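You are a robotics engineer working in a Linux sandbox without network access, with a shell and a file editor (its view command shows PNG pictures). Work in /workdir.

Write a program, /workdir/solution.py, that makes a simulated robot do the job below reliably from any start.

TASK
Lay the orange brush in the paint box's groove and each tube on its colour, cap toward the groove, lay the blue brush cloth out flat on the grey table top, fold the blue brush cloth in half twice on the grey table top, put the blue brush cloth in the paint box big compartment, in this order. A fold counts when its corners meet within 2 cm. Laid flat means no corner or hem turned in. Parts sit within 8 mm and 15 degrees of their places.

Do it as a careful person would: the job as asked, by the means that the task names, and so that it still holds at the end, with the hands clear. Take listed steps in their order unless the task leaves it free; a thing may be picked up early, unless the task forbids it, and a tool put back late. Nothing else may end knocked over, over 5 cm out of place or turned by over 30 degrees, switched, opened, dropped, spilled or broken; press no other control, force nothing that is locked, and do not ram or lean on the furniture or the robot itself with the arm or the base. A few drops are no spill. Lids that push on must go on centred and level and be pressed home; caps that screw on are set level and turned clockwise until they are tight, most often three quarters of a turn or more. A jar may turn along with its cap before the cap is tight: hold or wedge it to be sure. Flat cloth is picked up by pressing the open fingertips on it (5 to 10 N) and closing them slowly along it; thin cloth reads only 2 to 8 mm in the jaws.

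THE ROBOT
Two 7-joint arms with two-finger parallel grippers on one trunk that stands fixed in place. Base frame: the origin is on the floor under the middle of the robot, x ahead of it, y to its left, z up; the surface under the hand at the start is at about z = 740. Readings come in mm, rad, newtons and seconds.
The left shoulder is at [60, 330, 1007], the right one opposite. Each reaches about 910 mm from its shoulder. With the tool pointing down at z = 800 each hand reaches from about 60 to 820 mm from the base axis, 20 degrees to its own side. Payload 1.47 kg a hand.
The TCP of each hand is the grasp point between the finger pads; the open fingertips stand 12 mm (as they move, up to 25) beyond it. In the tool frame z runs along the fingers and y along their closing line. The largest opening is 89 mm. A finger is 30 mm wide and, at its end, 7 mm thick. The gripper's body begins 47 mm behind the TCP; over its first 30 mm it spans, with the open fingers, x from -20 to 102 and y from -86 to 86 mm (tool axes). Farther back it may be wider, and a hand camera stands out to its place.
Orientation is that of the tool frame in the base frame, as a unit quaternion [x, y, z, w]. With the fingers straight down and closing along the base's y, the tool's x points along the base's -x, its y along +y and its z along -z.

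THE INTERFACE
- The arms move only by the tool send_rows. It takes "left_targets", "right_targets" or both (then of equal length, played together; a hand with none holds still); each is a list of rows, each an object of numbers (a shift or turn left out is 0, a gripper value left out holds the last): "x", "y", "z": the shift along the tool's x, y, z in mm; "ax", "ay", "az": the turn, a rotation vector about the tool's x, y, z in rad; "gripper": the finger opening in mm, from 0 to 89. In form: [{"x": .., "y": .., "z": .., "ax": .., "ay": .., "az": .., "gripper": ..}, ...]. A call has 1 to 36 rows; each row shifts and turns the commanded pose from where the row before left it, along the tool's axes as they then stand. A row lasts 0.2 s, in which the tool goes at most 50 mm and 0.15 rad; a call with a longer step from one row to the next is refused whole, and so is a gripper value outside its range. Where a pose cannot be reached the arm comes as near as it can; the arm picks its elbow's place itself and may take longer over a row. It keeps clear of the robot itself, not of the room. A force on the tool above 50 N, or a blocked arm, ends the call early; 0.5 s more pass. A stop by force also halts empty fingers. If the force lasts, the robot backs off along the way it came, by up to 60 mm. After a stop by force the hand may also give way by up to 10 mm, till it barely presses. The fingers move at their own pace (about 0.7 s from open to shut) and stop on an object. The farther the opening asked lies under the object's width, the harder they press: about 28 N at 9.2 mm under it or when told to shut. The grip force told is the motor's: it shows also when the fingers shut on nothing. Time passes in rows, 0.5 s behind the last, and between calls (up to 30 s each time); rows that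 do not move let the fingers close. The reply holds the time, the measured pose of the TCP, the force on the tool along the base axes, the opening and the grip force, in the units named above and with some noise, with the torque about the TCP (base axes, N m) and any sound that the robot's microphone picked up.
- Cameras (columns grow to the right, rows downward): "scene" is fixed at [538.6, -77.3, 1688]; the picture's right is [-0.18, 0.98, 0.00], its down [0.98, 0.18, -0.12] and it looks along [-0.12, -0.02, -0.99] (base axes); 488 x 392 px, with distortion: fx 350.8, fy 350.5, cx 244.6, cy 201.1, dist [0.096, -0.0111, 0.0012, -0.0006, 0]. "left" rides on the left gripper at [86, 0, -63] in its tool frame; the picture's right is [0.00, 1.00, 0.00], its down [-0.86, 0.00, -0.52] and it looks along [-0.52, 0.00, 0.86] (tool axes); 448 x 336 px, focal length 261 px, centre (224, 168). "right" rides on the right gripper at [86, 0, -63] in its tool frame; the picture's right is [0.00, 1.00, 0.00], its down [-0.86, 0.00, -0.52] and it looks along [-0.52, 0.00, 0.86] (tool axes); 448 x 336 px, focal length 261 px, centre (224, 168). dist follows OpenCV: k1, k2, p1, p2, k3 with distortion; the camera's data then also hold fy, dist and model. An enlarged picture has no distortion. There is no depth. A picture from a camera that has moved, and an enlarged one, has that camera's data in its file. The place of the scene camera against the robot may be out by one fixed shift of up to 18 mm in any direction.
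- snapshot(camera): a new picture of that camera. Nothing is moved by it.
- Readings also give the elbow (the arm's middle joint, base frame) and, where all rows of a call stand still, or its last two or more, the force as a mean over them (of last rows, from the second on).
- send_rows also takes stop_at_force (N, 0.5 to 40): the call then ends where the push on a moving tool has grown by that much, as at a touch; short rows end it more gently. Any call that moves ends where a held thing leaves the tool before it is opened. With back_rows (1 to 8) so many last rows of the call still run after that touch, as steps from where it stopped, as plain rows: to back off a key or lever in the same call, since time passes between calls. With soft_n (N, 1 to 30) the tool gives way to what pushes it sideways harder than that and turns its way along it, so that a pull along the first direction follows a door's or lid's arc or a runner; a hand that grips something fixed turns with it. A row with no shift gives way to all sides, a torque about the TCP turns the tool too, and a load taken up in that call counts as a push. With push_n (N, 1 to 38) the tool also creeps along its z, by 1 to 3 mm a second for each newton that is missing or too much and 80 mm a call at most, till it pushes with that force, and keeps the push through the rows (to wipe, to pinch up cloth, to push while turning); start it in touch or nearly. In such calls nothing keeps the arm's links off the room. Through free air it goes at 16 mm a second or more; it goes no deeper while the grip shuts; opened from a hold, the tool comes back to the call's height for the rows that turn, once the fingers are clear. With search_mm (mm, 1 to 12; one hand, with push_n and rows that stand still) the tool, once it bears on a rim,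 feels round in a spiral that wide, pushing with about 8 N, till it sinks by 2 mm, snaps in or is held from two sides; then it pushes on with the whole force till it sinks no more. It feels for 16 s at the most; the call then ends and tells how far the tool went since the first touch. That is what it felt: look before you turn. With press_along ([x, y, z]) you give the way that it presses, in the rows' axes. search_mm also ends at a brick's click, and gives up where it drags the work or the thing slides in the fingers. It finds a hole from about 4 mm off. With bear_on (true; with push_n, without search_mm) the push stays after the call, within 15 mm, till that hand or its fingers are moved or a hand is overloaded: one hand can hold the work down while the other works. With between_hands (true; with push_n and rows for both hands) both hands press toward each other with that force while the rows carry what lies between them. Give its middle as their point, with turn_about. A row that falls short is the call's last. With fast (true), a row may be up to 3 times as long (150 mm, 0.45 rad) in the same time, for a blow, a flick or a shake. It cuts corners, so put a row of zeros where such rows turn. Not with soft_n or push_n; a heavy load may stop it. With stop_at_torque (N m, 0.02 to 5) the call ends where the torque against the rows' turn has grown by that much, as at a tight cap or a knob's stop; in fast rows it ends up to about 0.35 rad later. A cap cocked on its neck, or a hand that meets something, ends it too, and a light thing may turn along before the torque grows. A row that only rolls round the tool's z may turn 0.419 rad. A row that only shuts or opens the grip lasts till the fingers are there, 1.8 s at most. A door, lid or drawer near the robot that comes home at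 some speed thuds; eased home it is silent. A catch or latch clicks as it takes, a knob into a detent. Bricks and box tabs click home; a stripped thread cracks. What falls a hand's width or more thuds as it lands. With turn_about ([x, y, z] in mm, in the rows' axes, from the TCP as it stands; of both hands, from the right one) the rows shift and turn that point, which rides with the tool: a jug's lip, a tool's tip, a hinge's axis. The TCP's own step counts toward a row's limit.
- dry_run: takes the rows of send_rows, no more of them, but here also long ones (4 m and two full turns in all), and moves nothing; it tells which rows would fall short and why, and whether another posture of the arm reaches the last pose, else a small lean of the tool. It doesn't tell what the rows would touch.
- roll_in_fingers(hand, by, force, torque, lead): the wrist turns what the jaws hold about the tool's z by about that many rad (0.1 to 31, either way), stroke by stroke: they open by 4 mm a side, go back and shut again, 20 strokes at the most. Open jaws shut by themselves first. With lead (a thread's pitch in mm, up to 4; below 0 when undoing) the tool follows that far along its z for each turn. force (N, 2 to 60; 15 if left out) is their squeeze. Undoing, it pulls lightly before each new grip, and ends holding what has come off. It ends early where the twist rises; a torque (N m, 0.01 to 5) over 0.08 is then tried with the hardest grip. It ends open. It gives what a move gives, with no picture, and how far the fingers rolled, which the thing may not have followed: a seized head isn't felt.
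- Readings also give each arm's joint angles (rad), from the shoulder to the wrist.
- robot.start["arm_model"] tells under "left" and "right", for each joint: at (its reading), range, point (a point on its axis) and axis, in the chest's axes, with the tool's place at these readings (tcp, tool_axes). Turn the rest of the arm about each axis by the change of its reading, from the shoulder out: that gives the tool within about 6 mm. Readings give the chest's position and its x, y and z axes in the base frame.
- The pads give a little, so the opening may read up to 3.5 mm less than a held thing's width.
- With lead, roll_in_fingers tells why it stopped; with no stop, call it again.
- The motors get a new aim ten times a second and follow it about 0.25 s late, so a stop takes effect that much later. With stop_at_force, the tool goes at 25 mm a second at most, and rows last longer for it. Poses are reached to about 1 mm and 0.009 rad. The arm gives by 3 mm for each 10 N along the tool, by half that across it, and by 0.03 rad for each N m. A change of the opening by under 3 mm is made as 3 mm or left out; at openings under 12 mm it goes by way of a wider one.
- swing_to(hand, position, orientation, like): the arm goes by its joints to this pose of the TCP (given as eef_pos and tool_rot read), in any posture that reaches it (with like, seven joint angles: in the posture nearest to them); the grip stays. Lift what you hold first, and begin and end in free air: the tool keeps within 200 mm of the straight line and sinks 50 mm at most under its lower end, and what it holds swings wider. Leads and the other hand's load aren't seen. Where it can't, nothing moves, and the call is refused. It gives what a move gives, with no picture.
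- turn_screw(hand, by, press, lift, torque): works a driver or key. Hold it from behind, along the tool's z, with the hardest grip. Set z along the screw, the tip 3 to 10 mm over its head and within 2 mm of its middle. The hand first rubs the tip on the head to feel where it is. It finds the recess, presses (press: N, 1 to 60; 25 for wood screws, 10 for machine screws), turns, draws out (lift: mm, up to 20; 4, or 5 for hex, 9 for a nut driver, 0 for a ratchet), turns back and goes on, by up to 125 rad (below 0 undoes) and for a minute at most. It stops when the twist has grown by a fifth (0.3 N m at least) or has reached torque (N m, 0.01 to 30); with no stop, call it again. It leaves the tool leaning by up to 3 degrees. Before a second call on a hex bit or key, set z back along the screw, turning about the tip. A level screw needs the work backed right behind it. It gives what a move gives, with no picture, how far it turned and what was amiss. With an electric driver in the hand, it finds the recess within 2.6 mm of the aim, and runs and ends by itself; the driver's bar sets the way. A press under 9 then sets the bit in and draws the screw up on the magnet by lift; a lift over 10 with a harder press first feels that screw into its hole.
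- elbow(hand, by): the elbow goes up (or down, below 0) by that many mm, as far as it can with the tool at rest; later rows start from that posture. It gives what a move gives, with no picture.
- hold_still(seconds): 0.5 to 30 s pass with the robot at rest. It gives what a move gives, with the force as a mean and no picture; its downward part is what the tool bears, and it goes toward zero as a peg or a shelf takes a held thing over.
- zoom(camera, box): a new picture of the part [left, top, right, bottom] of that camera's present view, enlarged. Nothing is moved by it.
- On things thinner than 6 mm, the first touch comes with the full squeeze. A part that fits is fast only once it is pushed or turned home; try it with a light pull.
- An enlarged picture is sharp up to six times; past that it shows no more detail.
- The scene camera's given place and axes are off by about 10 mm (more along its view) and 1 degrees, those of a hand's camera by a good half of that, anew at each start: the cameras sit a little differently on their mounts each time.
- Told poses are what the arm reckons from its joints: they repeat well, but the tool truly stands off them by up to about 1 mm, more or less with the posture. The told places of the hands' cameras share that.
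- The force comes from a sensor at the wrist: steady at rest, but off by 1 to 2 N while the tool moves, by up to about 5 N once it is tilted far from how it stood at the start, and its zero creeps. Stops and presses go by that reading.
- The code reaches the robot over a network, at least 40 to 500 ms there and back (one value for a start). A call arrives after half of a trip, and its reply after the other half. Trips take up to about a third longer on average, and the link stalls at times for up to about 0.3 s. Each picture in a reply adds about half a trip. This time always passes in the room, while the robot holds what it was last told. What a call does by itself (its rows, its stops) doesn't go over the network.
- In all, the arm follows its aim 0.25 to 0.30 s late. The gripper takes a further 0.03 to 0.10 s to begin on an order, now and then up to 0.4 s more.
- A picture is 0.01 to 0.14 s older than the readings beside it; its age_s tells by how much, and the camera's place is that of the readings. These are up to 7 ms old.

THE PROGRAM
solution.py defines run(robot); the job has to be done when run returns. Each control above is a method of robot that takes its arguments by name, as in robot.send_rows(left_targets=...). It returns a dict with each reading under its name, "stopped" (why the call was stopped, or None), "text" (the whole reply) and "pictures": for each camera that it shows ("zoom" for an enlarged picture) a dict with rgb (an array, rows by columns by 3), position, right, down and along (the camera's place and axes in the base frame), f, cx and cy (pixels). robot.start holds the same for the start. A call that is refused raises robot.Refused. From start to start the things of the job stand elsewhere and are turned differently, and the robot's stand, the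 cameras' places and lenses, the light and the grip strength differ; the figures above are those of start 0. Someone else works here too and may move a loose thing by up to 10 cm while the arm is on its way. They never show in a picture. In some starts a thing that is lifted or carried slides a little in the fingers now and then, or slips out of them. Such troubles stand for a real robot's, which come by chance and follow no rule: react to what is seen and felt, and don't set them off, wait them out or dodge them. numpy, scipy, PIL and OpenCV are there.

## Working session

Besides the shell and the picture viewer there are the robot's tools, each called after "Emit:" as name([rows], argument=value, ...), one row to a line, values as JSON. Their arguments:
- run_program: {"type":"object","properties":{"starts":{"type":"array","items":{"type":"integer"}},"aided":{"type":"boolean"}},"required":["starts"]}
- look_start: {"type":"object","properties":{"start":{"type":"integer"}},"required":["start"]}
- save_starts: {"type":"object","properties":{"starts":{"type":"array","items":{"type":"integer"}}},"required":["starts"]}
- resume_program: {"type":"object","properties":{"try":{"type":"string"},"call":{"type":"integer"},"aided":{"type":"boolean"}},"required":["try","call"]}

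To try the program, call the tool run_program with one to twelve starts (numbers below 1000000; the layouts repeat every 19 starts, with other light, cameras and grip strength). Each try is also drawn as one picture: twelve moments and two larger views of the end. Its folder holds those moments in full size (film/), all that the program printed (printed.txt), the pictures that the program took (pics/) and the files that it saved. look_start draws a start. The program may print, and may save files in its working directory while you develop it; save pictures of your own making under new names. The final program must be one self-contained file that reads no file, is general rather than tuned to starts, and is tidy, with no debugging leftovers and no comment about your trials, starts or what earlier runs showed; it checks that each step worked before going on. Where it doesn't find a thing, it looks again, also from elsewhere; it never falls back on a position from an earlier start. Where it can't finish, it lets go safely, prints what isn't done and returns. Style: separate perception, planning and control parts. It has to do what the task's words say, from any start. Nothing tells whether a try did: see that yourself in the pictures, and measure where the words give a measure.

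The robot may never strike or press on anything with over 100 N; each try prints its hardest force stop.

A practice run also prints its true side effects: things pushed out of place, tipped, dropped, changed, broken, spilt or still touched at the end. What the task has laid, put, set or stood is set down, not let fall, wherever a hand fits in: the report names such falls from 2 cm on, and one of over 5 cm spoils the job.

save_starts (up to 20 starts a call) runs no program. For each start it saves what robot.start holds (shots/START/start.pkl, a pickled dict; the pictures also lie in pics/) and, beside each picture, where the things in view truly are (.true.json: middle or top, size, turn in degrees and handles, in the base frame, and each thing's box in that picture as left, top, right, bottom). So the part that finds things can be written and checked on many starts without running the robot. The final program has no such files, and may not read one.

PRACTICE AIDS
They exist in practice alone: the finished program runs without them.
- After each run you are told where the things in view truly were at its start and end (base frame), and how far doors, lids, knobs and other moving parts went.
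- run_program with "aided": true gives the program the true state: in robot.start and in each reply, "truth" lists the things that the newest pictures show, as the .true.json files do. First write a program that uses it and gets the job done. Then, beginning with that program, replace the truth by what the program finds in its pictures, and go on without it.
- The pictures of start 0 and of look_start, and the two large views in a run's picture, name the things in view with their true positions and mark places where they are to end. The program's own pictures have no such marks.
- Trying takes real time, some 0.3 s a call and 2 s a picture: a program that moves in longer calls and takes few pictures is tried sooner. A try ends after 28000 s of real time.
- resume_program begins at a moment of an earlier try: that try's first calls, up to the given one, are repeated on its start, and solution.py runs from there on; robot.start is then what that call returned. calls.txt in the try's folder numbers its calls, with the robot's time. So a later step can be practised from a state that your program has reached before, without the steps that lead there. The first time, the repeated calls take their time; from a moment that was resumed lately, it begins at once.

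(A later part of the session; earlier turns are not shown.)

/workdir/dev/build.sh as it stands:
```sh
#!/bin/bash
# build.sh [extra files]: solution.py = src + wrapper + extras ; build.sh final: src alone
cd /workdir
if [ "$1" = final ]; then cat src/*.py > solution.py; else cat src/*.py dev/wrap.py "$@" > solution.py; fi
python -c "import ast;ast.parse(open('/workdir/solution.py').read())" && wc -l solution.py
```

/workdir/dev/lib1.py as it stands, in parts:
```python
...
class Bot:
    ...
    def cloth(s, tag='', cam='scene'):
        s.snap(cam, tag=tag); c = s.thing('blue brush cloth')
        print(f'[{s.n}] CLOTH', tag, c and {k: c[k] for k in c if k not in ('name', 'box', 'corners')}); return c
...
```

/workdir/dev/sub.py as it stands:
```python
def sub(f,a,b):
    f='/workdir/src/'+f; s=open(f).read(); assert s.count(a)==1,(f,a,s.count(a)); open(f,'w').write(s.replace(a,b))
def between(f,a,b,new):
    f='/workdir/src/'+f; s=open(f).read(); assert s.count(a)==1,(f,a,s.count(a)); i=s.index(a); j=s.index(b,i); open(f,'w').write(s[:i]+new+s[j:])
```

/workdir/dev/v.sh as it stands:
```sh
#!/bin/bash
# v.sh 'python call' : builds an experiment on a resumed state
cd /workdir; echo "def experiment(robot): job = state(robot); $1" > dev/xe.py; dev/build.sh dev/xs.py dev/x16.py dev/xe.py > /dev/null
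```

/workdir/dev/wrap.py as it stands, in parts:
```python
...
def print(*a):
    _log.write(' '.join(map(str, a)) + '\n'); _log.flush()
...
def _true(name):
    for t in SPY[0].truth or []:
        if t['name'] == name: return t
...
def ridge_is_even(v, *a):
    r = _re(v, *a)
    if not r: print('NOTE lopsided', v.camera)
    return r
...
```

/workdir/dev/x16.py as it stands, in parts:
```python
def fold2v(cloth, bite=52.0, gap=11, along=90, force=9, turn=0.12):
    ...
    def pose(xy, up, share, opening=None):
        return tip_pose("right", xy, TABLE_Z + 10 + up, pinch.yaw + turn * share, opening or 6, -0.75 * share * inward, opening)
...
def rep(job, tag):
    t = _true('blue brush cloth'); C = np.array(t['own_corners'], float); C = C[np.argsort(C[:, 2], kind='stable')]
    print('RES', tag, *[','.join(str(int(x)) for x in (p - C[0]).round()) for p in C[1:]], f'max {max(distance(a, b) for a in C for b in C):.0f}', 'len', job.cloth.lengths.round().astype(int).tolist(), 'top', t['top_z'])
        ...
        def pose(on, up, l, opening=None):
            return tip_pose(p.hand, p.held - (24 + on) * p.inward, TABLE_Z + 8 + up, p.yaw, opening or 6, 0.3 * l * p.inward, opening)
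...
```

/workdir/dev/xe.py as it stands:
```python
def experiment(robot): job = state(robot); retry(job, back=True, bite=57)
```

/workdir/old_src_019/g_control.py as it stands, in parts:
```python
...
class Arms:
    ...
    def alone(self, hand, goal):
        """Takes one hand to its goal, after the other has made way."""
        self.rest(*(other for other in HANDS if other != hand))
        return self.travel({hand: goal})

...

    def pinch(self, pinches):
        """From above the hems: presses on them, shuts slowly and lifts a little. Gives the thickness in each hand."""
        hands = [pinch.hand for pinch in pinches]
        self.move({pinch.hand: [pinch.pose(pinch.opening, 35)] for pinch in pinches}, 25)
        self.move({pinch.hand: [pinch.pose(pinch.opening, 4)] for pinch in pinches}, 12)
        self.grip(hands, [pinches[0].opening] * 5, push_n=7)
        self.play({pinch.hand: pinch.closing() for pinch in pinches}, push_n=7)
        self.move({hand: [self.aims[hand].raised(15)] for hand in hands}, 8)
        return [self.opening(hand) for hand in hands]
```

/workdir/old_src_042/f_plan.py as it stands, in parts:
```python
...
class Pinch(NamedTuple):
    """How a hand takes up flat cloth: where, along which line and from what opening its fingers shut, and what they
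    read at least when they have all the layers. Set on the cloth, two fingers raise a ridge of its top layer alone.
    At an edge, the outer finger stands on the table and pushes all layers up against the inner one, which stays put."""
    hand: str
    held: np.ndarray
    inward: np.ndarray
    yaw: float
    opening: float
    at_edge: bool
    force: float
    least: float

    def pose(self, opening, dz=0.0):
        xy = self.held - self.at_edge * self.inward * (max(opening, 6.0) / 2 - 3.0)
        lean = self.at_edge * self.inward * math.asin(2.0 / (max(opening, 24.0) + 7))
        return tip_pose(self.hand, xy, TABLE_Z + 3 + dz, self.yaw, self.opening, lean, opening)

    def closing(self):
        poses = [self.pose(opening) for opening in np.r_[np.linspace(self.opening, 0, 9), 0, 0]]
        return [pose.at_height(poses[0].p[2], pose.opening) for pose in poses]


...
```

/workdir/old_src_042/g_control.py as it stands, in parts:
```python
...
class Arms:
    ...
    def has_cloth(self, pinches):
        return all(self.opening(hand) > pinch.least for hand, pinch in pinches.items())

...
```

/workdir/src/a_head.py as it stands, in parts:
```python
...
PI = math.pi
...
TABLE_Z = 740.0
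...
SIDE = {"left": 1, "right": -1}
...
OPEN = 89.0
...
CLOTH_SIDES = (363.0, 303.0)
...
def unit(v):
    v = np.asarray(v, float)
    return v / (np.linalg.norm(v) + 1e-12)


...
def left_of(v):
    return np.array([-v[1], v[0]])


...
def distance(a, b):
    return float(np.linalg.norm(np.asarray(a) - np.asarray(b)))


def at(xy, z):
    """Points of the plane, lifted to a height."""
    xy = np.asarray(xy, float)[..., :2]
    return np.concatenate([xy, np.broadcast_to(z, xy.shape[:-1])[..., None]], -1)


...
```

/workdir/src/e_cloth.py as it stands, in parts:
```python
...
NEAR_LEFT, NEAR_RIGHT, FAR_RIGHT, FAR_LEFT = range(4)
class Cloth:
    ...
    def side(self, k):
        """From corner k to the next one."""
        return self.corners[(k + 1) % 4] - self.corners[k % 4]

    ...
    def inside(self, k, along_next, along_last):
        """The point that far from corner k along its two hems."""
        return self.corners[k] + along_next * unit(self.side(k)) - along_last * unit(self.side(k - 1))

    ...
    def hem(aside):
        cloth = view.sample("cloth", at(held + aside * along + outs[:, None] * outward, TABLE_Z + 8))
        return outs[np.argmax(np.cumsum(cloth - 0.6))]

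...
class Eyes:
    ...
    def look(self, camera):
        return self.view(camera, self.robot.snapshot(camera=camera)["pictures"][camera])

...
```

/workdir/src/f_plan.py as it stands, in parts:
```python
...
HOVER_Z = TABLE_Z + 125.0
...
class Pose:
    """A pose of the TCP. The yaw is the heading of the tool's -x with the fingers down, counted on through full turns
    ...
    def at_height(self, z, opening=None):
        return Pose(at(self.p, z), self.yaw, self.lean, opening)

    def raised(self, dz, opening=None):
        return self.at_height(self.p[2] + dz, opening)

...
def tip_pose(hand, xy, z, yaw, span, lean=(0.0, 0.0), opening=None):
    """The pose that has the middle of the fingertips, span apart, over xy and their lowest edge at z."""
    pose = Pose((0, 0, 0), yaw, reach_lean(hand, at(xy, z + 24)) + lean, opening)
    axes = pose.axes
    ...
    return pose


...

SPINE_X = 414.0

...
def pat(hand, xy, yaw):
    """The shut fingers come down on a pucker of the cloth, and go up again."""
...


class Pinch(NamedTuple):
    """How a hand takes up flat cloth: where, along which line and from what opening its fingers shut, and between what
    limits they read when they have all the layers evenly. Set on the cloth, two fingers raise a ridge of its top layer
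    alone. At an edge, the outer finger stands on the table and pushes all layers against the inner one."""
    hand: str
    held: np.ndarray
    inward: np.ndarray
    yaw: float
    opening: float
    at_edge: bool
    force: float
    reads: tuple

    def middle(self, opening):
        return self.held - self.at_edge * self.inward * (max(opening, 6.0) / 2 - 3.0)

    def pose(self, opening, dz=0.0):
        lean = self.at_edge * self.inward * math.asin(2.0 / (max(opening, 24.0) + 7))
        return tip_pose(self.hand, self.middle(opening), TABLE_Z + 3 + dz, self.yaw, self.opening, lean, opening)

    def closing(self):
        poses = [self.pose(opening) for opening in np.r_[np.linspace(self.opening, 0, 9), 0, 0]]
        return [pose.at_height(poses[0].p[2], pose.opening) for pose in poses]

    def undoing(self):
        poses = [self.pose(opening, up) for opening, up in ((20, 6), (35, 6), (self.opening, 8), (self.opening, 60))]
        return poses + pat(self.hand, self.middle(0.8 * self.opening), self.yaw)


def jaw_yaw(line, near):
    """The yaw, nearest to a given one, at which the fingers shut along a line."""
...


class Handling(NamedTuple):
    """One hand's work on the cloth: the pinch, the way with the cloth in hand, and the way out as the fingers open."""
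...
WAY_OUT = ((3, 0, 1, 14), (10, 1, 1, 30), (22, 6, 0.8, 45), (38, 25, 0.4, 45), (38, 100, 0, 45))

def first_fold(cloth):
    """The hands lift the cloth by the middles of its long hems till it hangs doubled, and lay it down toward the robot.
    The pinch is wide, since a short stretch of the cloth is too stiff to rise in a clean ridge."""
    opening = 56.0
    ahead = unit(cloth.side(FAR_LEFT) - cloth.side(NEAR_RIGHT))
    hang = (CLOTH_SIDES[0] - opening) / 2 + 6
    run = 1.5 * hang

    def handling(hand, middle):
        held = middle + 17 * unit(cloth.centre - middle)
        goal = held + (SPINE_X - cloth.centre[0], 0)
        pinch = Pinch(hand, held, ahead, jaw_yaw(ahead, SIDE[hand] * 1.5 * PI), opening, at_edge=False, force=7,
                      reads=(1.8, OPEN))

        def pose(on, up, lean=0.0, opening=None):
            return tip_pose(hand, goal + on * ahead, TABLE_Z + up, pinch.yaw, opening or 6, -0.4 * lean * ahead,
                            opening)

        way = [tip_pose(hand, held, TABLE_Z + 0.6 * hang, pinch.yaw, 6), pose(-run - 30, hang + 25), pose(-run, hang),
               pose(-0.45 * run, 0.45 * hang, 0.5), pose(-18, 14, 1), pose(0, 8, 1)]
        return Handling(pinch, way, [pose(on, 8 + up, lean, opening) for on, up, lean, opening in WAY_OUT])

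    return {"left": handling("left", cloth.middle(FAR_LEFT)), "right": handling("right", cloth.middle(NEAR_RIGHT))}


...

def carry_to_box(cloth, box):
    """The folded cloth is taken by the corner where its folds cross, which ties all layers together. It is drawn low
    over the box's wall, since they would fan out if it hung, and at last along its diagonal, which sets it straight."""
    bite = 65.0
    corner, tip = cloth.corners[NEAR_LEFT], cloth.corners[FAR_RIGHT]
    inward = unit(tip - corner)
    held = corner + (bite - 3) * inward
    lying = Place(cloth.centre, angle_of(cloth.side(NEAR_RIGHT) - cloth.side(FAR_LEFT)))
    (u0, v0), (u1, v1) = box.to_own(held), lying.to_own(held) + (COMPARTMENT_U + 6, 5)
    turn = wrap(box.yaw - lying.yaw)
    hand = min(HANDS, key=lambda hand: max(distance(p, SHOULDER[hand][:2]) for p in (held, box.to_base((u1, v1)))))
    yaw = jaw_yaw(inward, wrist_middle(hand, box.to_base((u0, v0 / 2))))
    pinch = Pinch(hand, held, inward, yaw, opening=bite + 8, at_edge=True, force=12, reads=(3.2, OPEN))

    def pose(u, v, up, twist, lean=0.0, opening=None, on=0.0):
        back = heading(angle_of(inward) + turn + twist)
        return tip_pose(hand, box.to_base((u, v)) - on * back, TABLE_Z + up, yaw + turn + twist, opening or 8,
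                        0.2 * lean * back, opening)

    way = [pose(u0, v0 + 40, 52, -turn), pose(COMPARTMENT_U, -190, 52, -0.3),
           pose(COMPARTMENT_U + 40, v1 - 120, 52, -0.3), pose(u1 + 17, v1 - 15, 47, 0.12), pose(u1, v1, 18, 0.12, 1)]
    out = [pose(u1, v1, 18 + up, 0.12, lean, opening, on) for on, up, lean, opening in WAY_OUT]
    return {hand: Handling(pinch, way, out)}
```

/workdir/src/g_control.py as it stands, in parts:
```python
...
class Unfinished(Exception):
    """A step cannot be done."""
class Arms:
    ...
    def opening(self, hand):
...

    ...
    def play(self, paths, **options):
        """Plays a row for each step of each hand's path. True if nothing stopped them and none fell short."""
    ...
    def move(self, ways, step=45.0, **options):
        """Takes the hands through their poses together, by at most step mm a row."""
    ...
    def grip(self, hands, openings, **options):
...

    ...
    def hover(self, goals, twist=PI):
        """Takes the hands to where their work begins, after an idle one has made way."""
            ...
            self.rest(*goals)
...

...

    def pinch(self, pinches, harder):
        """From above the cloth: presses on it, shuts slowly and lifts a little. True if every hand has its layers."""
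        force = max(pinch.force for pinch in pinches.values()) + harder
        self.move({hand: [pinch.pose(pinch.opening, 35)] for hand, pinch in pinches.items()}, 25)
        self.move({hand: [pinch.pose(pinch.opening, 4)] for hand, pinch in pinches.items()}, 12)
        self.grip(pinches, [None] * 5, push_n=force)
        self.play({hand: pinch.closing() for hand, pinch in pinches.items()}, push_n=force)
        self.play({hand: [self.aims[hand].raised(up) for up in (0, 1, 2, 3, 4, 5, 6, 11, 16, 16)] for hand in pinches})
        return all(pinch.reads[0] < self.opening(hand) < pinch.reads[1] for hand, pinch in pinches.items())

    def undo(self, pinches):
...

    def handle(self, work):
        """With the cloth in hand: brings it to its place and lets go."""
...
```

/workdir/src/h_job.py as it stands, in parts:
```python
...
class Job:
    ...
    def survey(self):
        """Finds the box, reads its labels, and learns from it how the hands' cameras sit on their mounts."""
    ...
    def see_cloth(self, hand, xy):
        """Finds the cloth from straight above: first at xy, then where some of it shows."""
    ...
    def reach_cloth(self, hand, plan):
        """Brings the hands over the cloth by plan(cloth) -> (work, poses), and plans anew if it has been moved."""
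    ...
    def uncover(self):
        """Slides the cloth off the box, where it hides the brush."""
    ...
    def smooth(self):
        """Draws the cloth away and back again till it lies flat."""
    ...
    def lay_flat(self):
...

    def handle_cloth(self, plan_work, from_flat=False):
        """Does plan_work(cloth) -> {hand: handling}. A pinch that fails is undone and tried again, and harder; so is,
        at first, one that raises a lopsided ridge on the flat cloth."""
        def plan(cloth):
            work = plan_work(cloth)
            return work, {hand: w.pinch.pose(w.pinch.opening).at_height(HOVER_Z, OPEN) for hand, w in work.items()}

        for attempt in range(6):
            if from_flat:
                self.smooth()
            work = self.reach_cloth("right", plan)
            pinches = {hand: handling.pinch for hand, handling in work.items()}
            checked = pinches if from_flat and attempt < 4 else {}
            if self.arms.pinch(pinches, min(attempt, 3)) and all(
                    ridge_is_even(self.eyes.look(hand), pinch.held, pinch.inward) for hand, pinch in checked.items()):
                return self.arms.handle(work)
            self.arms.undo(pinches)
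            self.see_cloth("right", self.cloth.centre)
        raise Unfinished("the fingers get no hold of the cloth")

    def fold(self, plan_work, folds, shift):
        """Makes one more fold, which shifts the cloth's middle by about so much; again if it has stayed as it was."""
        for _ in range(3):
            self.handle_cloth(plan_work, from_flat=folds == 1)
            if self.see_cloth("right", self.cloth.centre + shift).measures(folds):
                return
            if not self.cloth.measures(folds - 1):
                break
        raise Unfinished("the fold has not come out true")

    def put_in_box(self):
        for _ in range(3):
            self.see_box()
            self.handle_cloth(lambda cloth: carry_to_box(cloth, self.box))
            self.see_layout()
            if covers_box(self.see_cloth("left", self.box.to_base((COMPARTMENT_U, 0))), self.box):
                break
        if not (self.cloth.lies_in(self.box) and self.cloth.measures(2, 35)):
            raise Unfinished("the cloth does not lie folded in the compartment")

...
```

View /workdir/v/a.png

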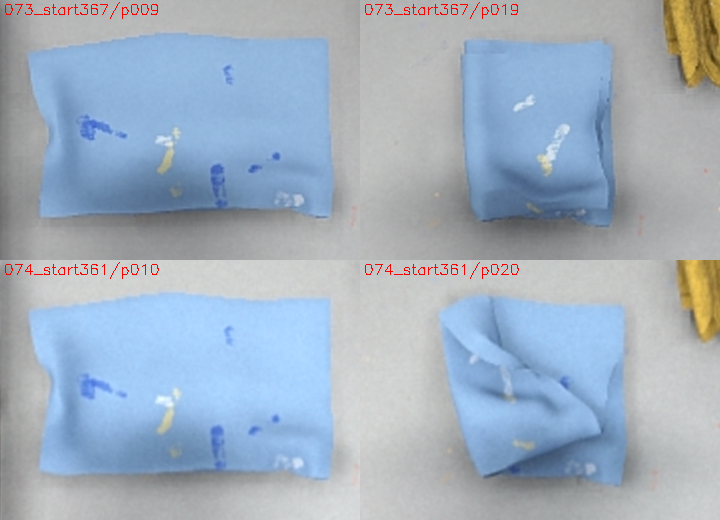

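```bash
cd /workdir && cat >> dev/x16.py <<'EOF'
def wiggle(job, force=9, **kw):
    A = job.arms; w = fold2v(job.cloth, **kw); p = w.pinch; h = 'right'; P = {h: p}; o = []
    A.hover({h: p.pose(p.opening).at_height(HOVER_Z, OPEN)}, twist=0.9)
    A.move({h: [p.pose(p.opening, 35)]}, 25); A.move({h: [p.pose(p.opening, 4)]}, 12)
    A.grip(P, [None] * 5, push_n=p.force); A.play({h: p.closing()}, push_n=p.force); o.append(A.opening(h))
    for style in STYLES:
        if A.opening(h) < 9: break
        a = A.aims[h]; T = lambda turn, d=0, op=None, s=0: Pose(a.p + at(d * p.inward + s * left_of(p.inward), 0), a.yaw + turn, a.lean, op)
        if style == 'twist': A.play({h: [T(t) for t in (0, .1, .2, .1, 0, -.1, -.2, -.1, 0, 0)]}, push_n=force)
        if style == 'regrip': A.play({h: [T(0, -d, op) for d, op in ((0, None), (4, 20), (4, 20), (2, 14), (0, 8), (0, 0), (0, 0))]}, push_n=force)
        if style == 'side': A.play({h: [T(0, s=s) for s in (0, 3, 6, 3, 0, -3, -6, -3, 0, 0)]}, push_n=force)
        if style == 'hard': A.grip(P, [None] * 6, push_n=25); A.grip(P, [None] * 4, push_n=5)
        if style == 'in': A.play({h: [T(0, d) for d in (0, 3, 6, 9, 6, 3, 0, 0)]}, push_n=force)
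        o.append((style, A.opening(h)))
    A.play({h: [A.aims[h].raised(up) for up in (0, 1, 2, 3, 4, 5, 6, 11, 16, 16)]}); o.append(A.opening(h))
    A.handle({h: w}); job.see_cloth(h, job.cloth.centre - (0, 70)); rep(job, f'{kw} o{o}')
STYLES = ('twist', 'side', 'hard', 'regrip', 'in')
EOF
dev/v.sh 'wiggle(job)'
```

```text
(no output)
```

Emit:
resume_program(try="066_start367", call=158, aided=true)

```text
start 367: the program ran to its end; ended at 412 s after 17 calls; force stops 0; side effects: none; picture: runs/075_start367/film.png
truly, at the start (base frame, mm): white small tube middle [548.0, 246.0, 754.0], turned -90.0 degrees; yellow small tube middle [444.0, 114.0, 754.0], turned 90.0 degrees; red small tube middle [548.0, 115.0, 754.0], turned 90.0 degrees; green small tube middle [444.0, 246.0, 754.0], turned -90.0 degrees; blue small tube middle [496.0, 114.0, 754.0], turned 90.0 degrees; black small tube middle [496.0, 246.0, 754.0], turned -90.0 degrees; blue brush cloth middle [738.0, 120.0, 745.0], its own corners [[575.0, 291.0, 748.0], [542.0, 3.0, 741.0], [900.0, -44.0, 741.0], [925.0, 257.0, 741.0]], 100% lying open; grey table top top [573.0, -270.0, 740.0], turned 90.0 degrees; paint box big compartment top [512.0, 180.0, 746.0], turned -90.0 degrees; canvas key middle [441.0, 419.0, 759.0], turned -180.0 degrees; canvas key middle [493.0, 419.0, 759.0], turned -180.0 degrees; canvas key middle [389.0, 419.0, 759.0], turned -180.0 degrees; canvas key middle [337.0, 419.0, 759.0], turned -180.0 degrees; key rest middle [415.0, 455.0, 748.0], turned -90.0 degrees; canvas key middle [441.0, 499.0, 759.0], turned -180.0 degrees; canvas key middle [493.0, 499.0, 759.0], turned -180.0 degrees
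truly, at the end (base frame, mm): white small tube middle [325.0, 285.0, 754.0], turned -5.0 degrees; yellow small tube middle [325.0, 246.0, 754.0], turned 2.0 degrees; red small tube middle [325.0, 202.0, 754.0], turned 1.0 degrees; green small tube middle [324.0, 157.0, 754.0], turned -1.0 degrees; blue small tube middle [324.0, 113.0, 754.0], turned -1.0 degrees; black small tube middle [325.0, 75.0, 754.0], turned 4.0 degrees; orange brush middle [399.0, 178.0, 752.0], turned -90.0 degrees; blue brush cloth middle [490.0, -231.0, 747.0], its own corners [[571.0, -305.0, 746.0], [566.0, -297.0, 741.0], [576.0, -300.0, 742.0], [570.0, -311.0, 744.0]], 26% lying open; grey table top top [573.0, -270.0, 740.0], turned 90.0 degrees; paint box big compartment top [512.0, 180.0, 746.0], turned -90.0 degrees; canvas key middle [337.0, 499.0, 759.0], turned -180.0 degrees; canvas key middle [389.0, 499.0, 759.0], turned -180.0 degrees; canvas key middle [441.0, 499.0, 759.0], turned -180.0 degrees; canvas key middle [337.0, 419.0, 759.0], turned -180.0 degrees; canvas key middle [389.0, 419.0, 759.0], turned -180.0 degrees; key rest middle [415.0, 455.0, 748.0], turned -90.0 degrees
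```

Emit:
resume_program(try="066_start361", call=153, aided=true)

```text
start 361: the program ran to its end; ended at 391 s after 16 calls; force stops 0; side effects: none; picture: runs/076_start361/film.png
truly, at the start (base frame, mm): white small tube middle [548.0, 146.0, 754.0], turned -90.0 degrees; yellow small tube middle [444.0, 14.0, 754.0], turned 90.0 degrees; red small tube middle [548.0, 15.0, 754.0], turned 90.0 degrees; green small tube middle [444.0, 146.0, 754.0], turned -90.0 degrees; blue small tube middle [496.0, 14.0, 754.0], turned 90.0 degrees; black small tube middle [496.0, 146.0, 754.0], turned -90.0 degrees; blue brush cloth middle [714.0, 22.0, 747.0], its own corners [[559.0, 201.0, 751.0], [513.0, -79.0, 741.0], [867.0, -151.0, 741.0], [907.0, 149.0, 741.0]], 100% lying open; grey table top top [573.0, -370.0, 740.0], turned 90.0 degrees; paint box big compartment top [512.0, 80.0, 746.0], turned -90.0 degrees; paint box middle [438.0, 80.0, 753.0], turned -90.0 degrees; canvas key middle [441.0, 319.0, 759.0], turned -180.0 degrees; canvas key middle [389.0, 319.0, 759.0], turned -180.0 degrees; canvas key middle [493.0, 319.0, 759.0], turned -180.0 degrees; canvas key middle [337.0, 319.0, 759.0], turned -180.0 degrees; key rest middle [415.0, 355.0, 748.0], turned -90.0 degrees; canvas key middle [441.0, 399.0, 759.0], turned -180.0 degrees
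truly, at the end (base frame, mm): white small tube middle [324.0, 184.0, 754.0], turned -5.0 degrees; yellow small tube middle [322.0, 143.0, 754.0], turned 0.0 degrees; red small tube middle [323.0, 103.0, 754.0], turned 1.0 degrees; green small tube middle [324.0, 59.0, 754.0], turned 0.0 degrees; blue small tube middle [323.0, 14.0, 754.0], turned 1.0 degrees; black small tube middle [325.0, -25.0, 754.0], turned 5.0 degrees; orange brush middle [398.0, 77.0, 752.0], turned -89.0 degrees; blue brush cloth middle [489.0, -333.0, 747.0], its own corners [[572.0, -405.0, 746.0], [562.0, -400.0, 741.0], [575.0, -404.0, 742.0], [568.0, -414.0, 744.0]], 27% lying open; grey table top top [573.0, -370.0, 740.0], turned 90.0 degrees; paint box big compartment top [512.0, 80.0, 746.0], turned -90.0 degrees; long stretcher bar middle [275.0, 660.0, 757.0], turned 90.0 degrees; canvas key middle [337.0, 399.0, 759.0], turned -180.0 degrees; canvas key middle [389.0, 399.0, 759.0], turned -180.0 degrees; canvas key middle [441.0, 399.0, 759.0], turned -180.0 degrees; canvas key middle [493.0, 399.0, 759.0], turned -180.0 degrees; key rest middle [415.0, 355.0, 748.0], turned -90.0 degrees
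```

```bash
cd /workdir; grep -H -E 'RES|CRASH|STOP' runs/07[5-9]*/log.txt
```

```text
runs/075_start367/log.txt:RES {} o[11.2, ('twist', 11.2), ('side', 11.2), ('hard', 11.2), ('regrip', 12.0), ('in', 12.0), 11.6] 10,-3,1 4,-14,3 5,-8,5 max 15 len [144, 181, 160, 187] top 774.0
runs/076_start361/log.txt:RES {} o[12.4, ('twist', 12.4), ('side', 12.4), ('hard', 12.4), ('regrip', 12.4), ('in', 12.8), 12.0] 13,-4,1 6,-14,3 10,-5,5 max 16 len [144, 180, 160, 186] top 774.0
```

```bash
cd /workdir && ls -d old_src* final_*; cat dev/sub.py; cat dev/f1.py | head -30; cat dev/end.py; cat dev/s.sh
```

```text
final_055.py
old_src_019
old_src_034
old_src_040
old_src_042
old_src_054
old_src_055
def sub(f,a,b):
    f='/workdir/src/'+f; s=open(f).read(); assert s.count(a)==1,(f,a,s.count(a)); open(f,'w').write(s.replace(a,b))
def between(f,a,b,new):
    f='/workdir/src/'+f; s=open(f).read(); assert s.count(a)==1,(f,a,s.count(a)); i=s.index(a); j=s.index(b,i); open(f,'w').write(s[:i]+new+s[j:])
# f1.py runs...: the view after the first fold
import sys; A=sys.argv[1:]; sys.argv=['x']
exec(open('dev/cv.py').read().replace("__main__","no"))
ims=[]
for r in A:
  for d in runs(r):
    for f in sorted(glob.glob(d+'/p*right_see_cloth*.pkl')):
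        v,T=loadv(f); c=find_cloth(v,v.position[:2],400)
        if c is None or not 0.4<c.area/np.prod(CLOTH_SIDES)<0.62: continue
        im,px=top(v,c.centre,108,168,1.1); im=np.clip((im.astype(float)-60)*1.5,0,255).astype(np.uint8)
        t=[x for x in T or [] if x['name']=='blue brush cloth']; s=''
        if t:
            C=np.array(t[0]['own_corners']); C=C[np.argsort(C[:,1])]; s=f'{distance(C[2],C[3]):.0f} {distance(C[0],C[1]):.0f}'
        cv2.putText(im,d[5:].replace('start','')+' '+s,(3,12),0,0.45,(255,0,255)); ims.append(im); break
sheet(ims,6)
# end.py run: top views of the box at the end
import sys; pre=sys.argv[1]; sys.argv=['x']
exec(open('dev/cv.py').read().replace("__main__","no"))
import re
ims=[]
for d in runs(pre):
    fs=sorted(glob.glob(d+'/p*_left_see_*.pkl')); fs=[f for f in fs if 'see_box' in f]
    if not fs: continue
    v,T=loadv(fs[-1]); m=re.findall(r'LAYOUT \[ *([\d.]+) +([\d.]+)',open(d+'/log.txt').read())
    if not m: continue
    im,px=top(v,np.array(m[-1],float),195,150,1.0,z=755); cv2.putText(im,d.split('start')[1],(3,12),0,0.45,(255,0,255)); ims.append(im)
sheet(ims,5 if len(ims)<=10 else 6)
#!/bin/bash
# s.sh run 'keep-regex' [width]
for d in $(ls -d runs/$1_start* | awk -F'start' '{print $2" "$0}' | sort -n | cut -d' ' -f2); do echo "== ${d#runs/}"; grep -E "$2" $d/log.txt | sed -E "s/'//g; s/, /,/g; s/ +/ /g; s/np.float64//g" | cut -c1-${3:-170}; done
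```

```bash
cd /workdir && cp -r src old_src_066 && python - <<'EOF'
exec(open('/workdir/dev/sub.py').read())
between('f_plan.py', 'def first_fold(cloth):', 'def carry_to_box', '''# The openings with which the fingers raise a ridge of flat cloth, and how far inside the hem, in the order of trying.
RIDGES = ((48.0, 24.0), (64.0, 24.0), (56.0, 17.0))


def first_fold(cloth, attempt):
    """The hands lift the cloth by the middles of its long hems till it hangs doubled, and lay it down toward the robot,
    leaning only so far that the wrists stay bent. Then they pat the ends of the fold, which the pinch has dented."""
    opening, inset = RIDGES[attempt % len(RIDGES)]
    ahead = unit(cloth.side(FAR_LEFT) - cloth.side(NEAR_RIGHT))
    hang = (CLOTH_SIDES[0] - opening) / 2 + 6
    run = 1.5 * hang

    def handling(hand, middle):
        inward = unit(cloth.centre - middle)
        held = middle + inset * inward
        goal = held + (SPINE_X + opening / 2 - cloth.centre[0], 0)
        pinch = Pinch(hand, held, ahead, jaw_yaw(ahead, SIDE[hand] * 1.5 * PI), opening, at_edge=False,
                      force=7 + attempt // 2, least=1.8)

        def pose(on, up, lean=0.0, opening=None):
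            return tip_pose(hand, goal + on * ahead, TABLE_Z + up, pinch.yaw, opening or 6, -0.2 * lean * ahead,
                            opening)

        way = [tip_pose(hand, held, TABLE_Z + 0.6 * hang, pinch.yaw, 6), pose(-run - 30, hang + 25), pose(-run, hang),
               pose(-0.45 * run, 0.45 * hang, 0.5), pose(-18, 14, 1), pose(0, 8, 1)]
        out = [pose(on, 8 + up, lean, opening) for on, up, lean, opening in WAY_OUT[:-1]]
        return Handling(pinch, way, out + pat(hand, goal + (opening / 2 - 20) * ahead + (17 - inset) * inward, pinch.yaw))

    return {"left": handling("left", cloth.middle(FAR_LEFT)), "right": handling("right", cloth.middle(NEAR_RIGHT))}


def second_fold(cloth, attempt):
    """One hand takes both layers of the left hem in the middle, turns them over and lays them on the right hem.
    It turns a little on the way, since the stiffer folded edge takes up more length in the bend."""
    bite = 57.0
    inward = unit(cloth.side(NEAR_LEFT) - cloth.side(FAR_RIGHT))
    start = cloth.inside(FAR_LEFT, 90, 0) + (bite - 3) * inward
    end = cloth.inside(FAR_RIGHT, 0, 90) - (bite - 4) * inward
    pinch = Pinch("right", start, inward, jaw_yaw(inward, -PI), opening=bite + 11, at_edge=True,
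                  force=9 + min(attempt, 3), least=3.0)

    def pose(xy, up, share, opening=None):
        return tip_pose("right", xy, TABLE_Z + 10 + up, pinch.yaw + 0.12 * share, opening or 6, -0.75 * share * inward,
                        opening)

    arc = ((0.12, 38), (0.3, 77), (0.5, 90), (0.75, 58), (0.9, 22), (1, 0))
    out = ((3.5, 0, 1, 14), (14, 0.5, 0.8, 35), (26, 1, 0.6, 53), (47, 3, 0.4, 53), (67, 28, 0.2, 53), (47, 90, 0, 53))
    return {"right": Handling(pinch, [pose(start + share * (end - start), up, share) for share, up in arc],
                              [pose(end + on * inward, up, share, opening) for on, up, share, opening in out])}


''')
sub('f_plan.py', 'SPINE_X = 414.0', 'SPINE_X = 386.0')
sub('f_plan.py', 'def carry_to_box(cloth, box):', 'def carry_to_box(cloth, attempt, box):')
sub('f_plan.py', 'at_edge=True, force=12, reads=(3.2, OPEN))', 'at_edge=True, force=12 + min(attempt, 3), least=3.2)')
sub('f_plan.py', '''and between what
    limits they read when they have all the layers evenly. Set on the cloth, two fingers raise a ridge of its top layer
    alone. At an edge, the outer finger stands on the table and pushes all layers against the inner one."""''', '''and what they
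    read at least when they have all the layers. Set on the cloth, two fingers raise a ridge of its top layer alone. At
    an edge, the outer finger stands on the table and pushes all layers against the inner one."""''')
sub('f_plan.py', '    reads: tuple', '    least: float')
sub('g_control.py', 'def pinch(self, pinches, harder):', 'def pinch(self, pinches):')
sub('g_control.py', 'pinches.values()) + harder', 'pinches.values())')
sub('g_control.py', 'all(pinch.reads[0] < self.opening(hand) < pinch.reads[1] for', 'all(self.opening(hand) > pinch.least for')
between('h_job.py', '    def handle_cloth(', '    def fold(', '''    def handle_cloth(self, plan_work, from_flat=False):
        """Does plan_work(cloth, attempt) -> {hand: handling}. A pinch that fails is undone and tried again; so is, at
        first, one that raises a lopsided ridge on the flat cloth."""
        def plan(cloth, attempt):
            work = plan_work(cloth, attempt)
            return work, {hand: w.pinch.pose(w.pinch.opening).at_height(HOVER_Z, OPEN) for hand, w in work.items()}

        for attempt in range(7):
            if from_flat:
                self.smooth()
            work = self.reach_cloth("right", partial(plan, attempt=attempt))
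            pinches = {hand: handling.pinch for hand, handling in work.items()}
            checked = pinches if from_flat and attempt < 5 else {}
            if self.arms.pinch(pinches) and all(
                    ridge_is_even(self.eyes.look(hand), pinch.held, pinch.inward) for hand, pinch in checked.items()):
                return self.arms.handle(work)
            self.arms.undo(pinches)
            self.see_cloth("right", self.cloth.centre)
        raise Unfinished("the fingers get no hold of the cloth")

''')
sub('h_job.py', 'self.handle_cloth(lambda cloth: carry_to_box(cloth, self.box))', 'self.handle_cloth(partial(carry_to_box, box=self.box))')
EOF
awk 'length>120{print FILENAME": "FNR}' src/*.py; grep -n "def find_cloth" -A3 dev/wrap.py | head; cat > dev/x17.py <<'EOF'
def experiment(robot):
    job = Job(robot); job.survey(); job.uncover(); job.lay_flat()
    job.fold(first_fold, 1, (30, 0)); rep1(job)
    try: job.fold(second_fold, 2, (0, -70))
    finally: rep(job, 'f2')
def fmt(v): return ','.join(str(int(x)) for x in np.round(v))
def rep1(job):
    t = _true('blue brush cloth'); C = np.array(t['own_corners'], float); C = C[np.argsort(C[:, 1])]
    R, L = C[:2][np.argsort(C[:2, 2], kind='stable')], C[2:][np.argsort(C[2:, 2], kind='stable')]
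    print('RES f1', fmt((L[1] - L[0])[:2]), fmt((R[1] - R[0])[:2]), 'top', int(t['top_z']), fmt(job.cloth.lengths))
def rep(job, tag):
    t = _true('blue brush cloth'); C = np.array(t['own_corners'], float); C = C[np.argsort(C[:, 2], kind='stable')]
    print('RES', tag, *[fmt(p - C[0]) for p in C[1:]], f'max {max(distance(a, b) for a in C for b in C):.0f}', 'top', int(t['top_z']))
EOF
dev/build.sh dev/x17.py
```

```text
src/f_plan.py: 424
43:def find_cloth(view, *a, **k):
44-    c = _fc(view, *a, **k); t = _true('blue brush cloth')
45-    if c is not None:
46-        print('CLOTH', c.corners.round().astype(int).tolist(), 'len', c.lengths, 'gaps', c.gaps, 'area', round(c.area / np.prod(CLOTH_SIDES), 3), c.whole)
1774 solution.py
```

```bash
cd /workdir && python - <<'EOF'
exec(open('/workdir/dev/sub.py').read())
sub('f_plan.py', '''        return Handling(pinch, way, out + pat(hand, goal + (opening / 2 - 20) * ahead + (17 - inset) * inward, pinch.yaw))
''', '''        dent = goal + (opening / 2 - 20) * ahead + (17 - inset) * inward
        return Handling(pinch, way, out + pat(hand, dent, pinch.yaw))
''')
EOF
dev/build.sh dev/x17.py
```

```text
1775 solution.py
```

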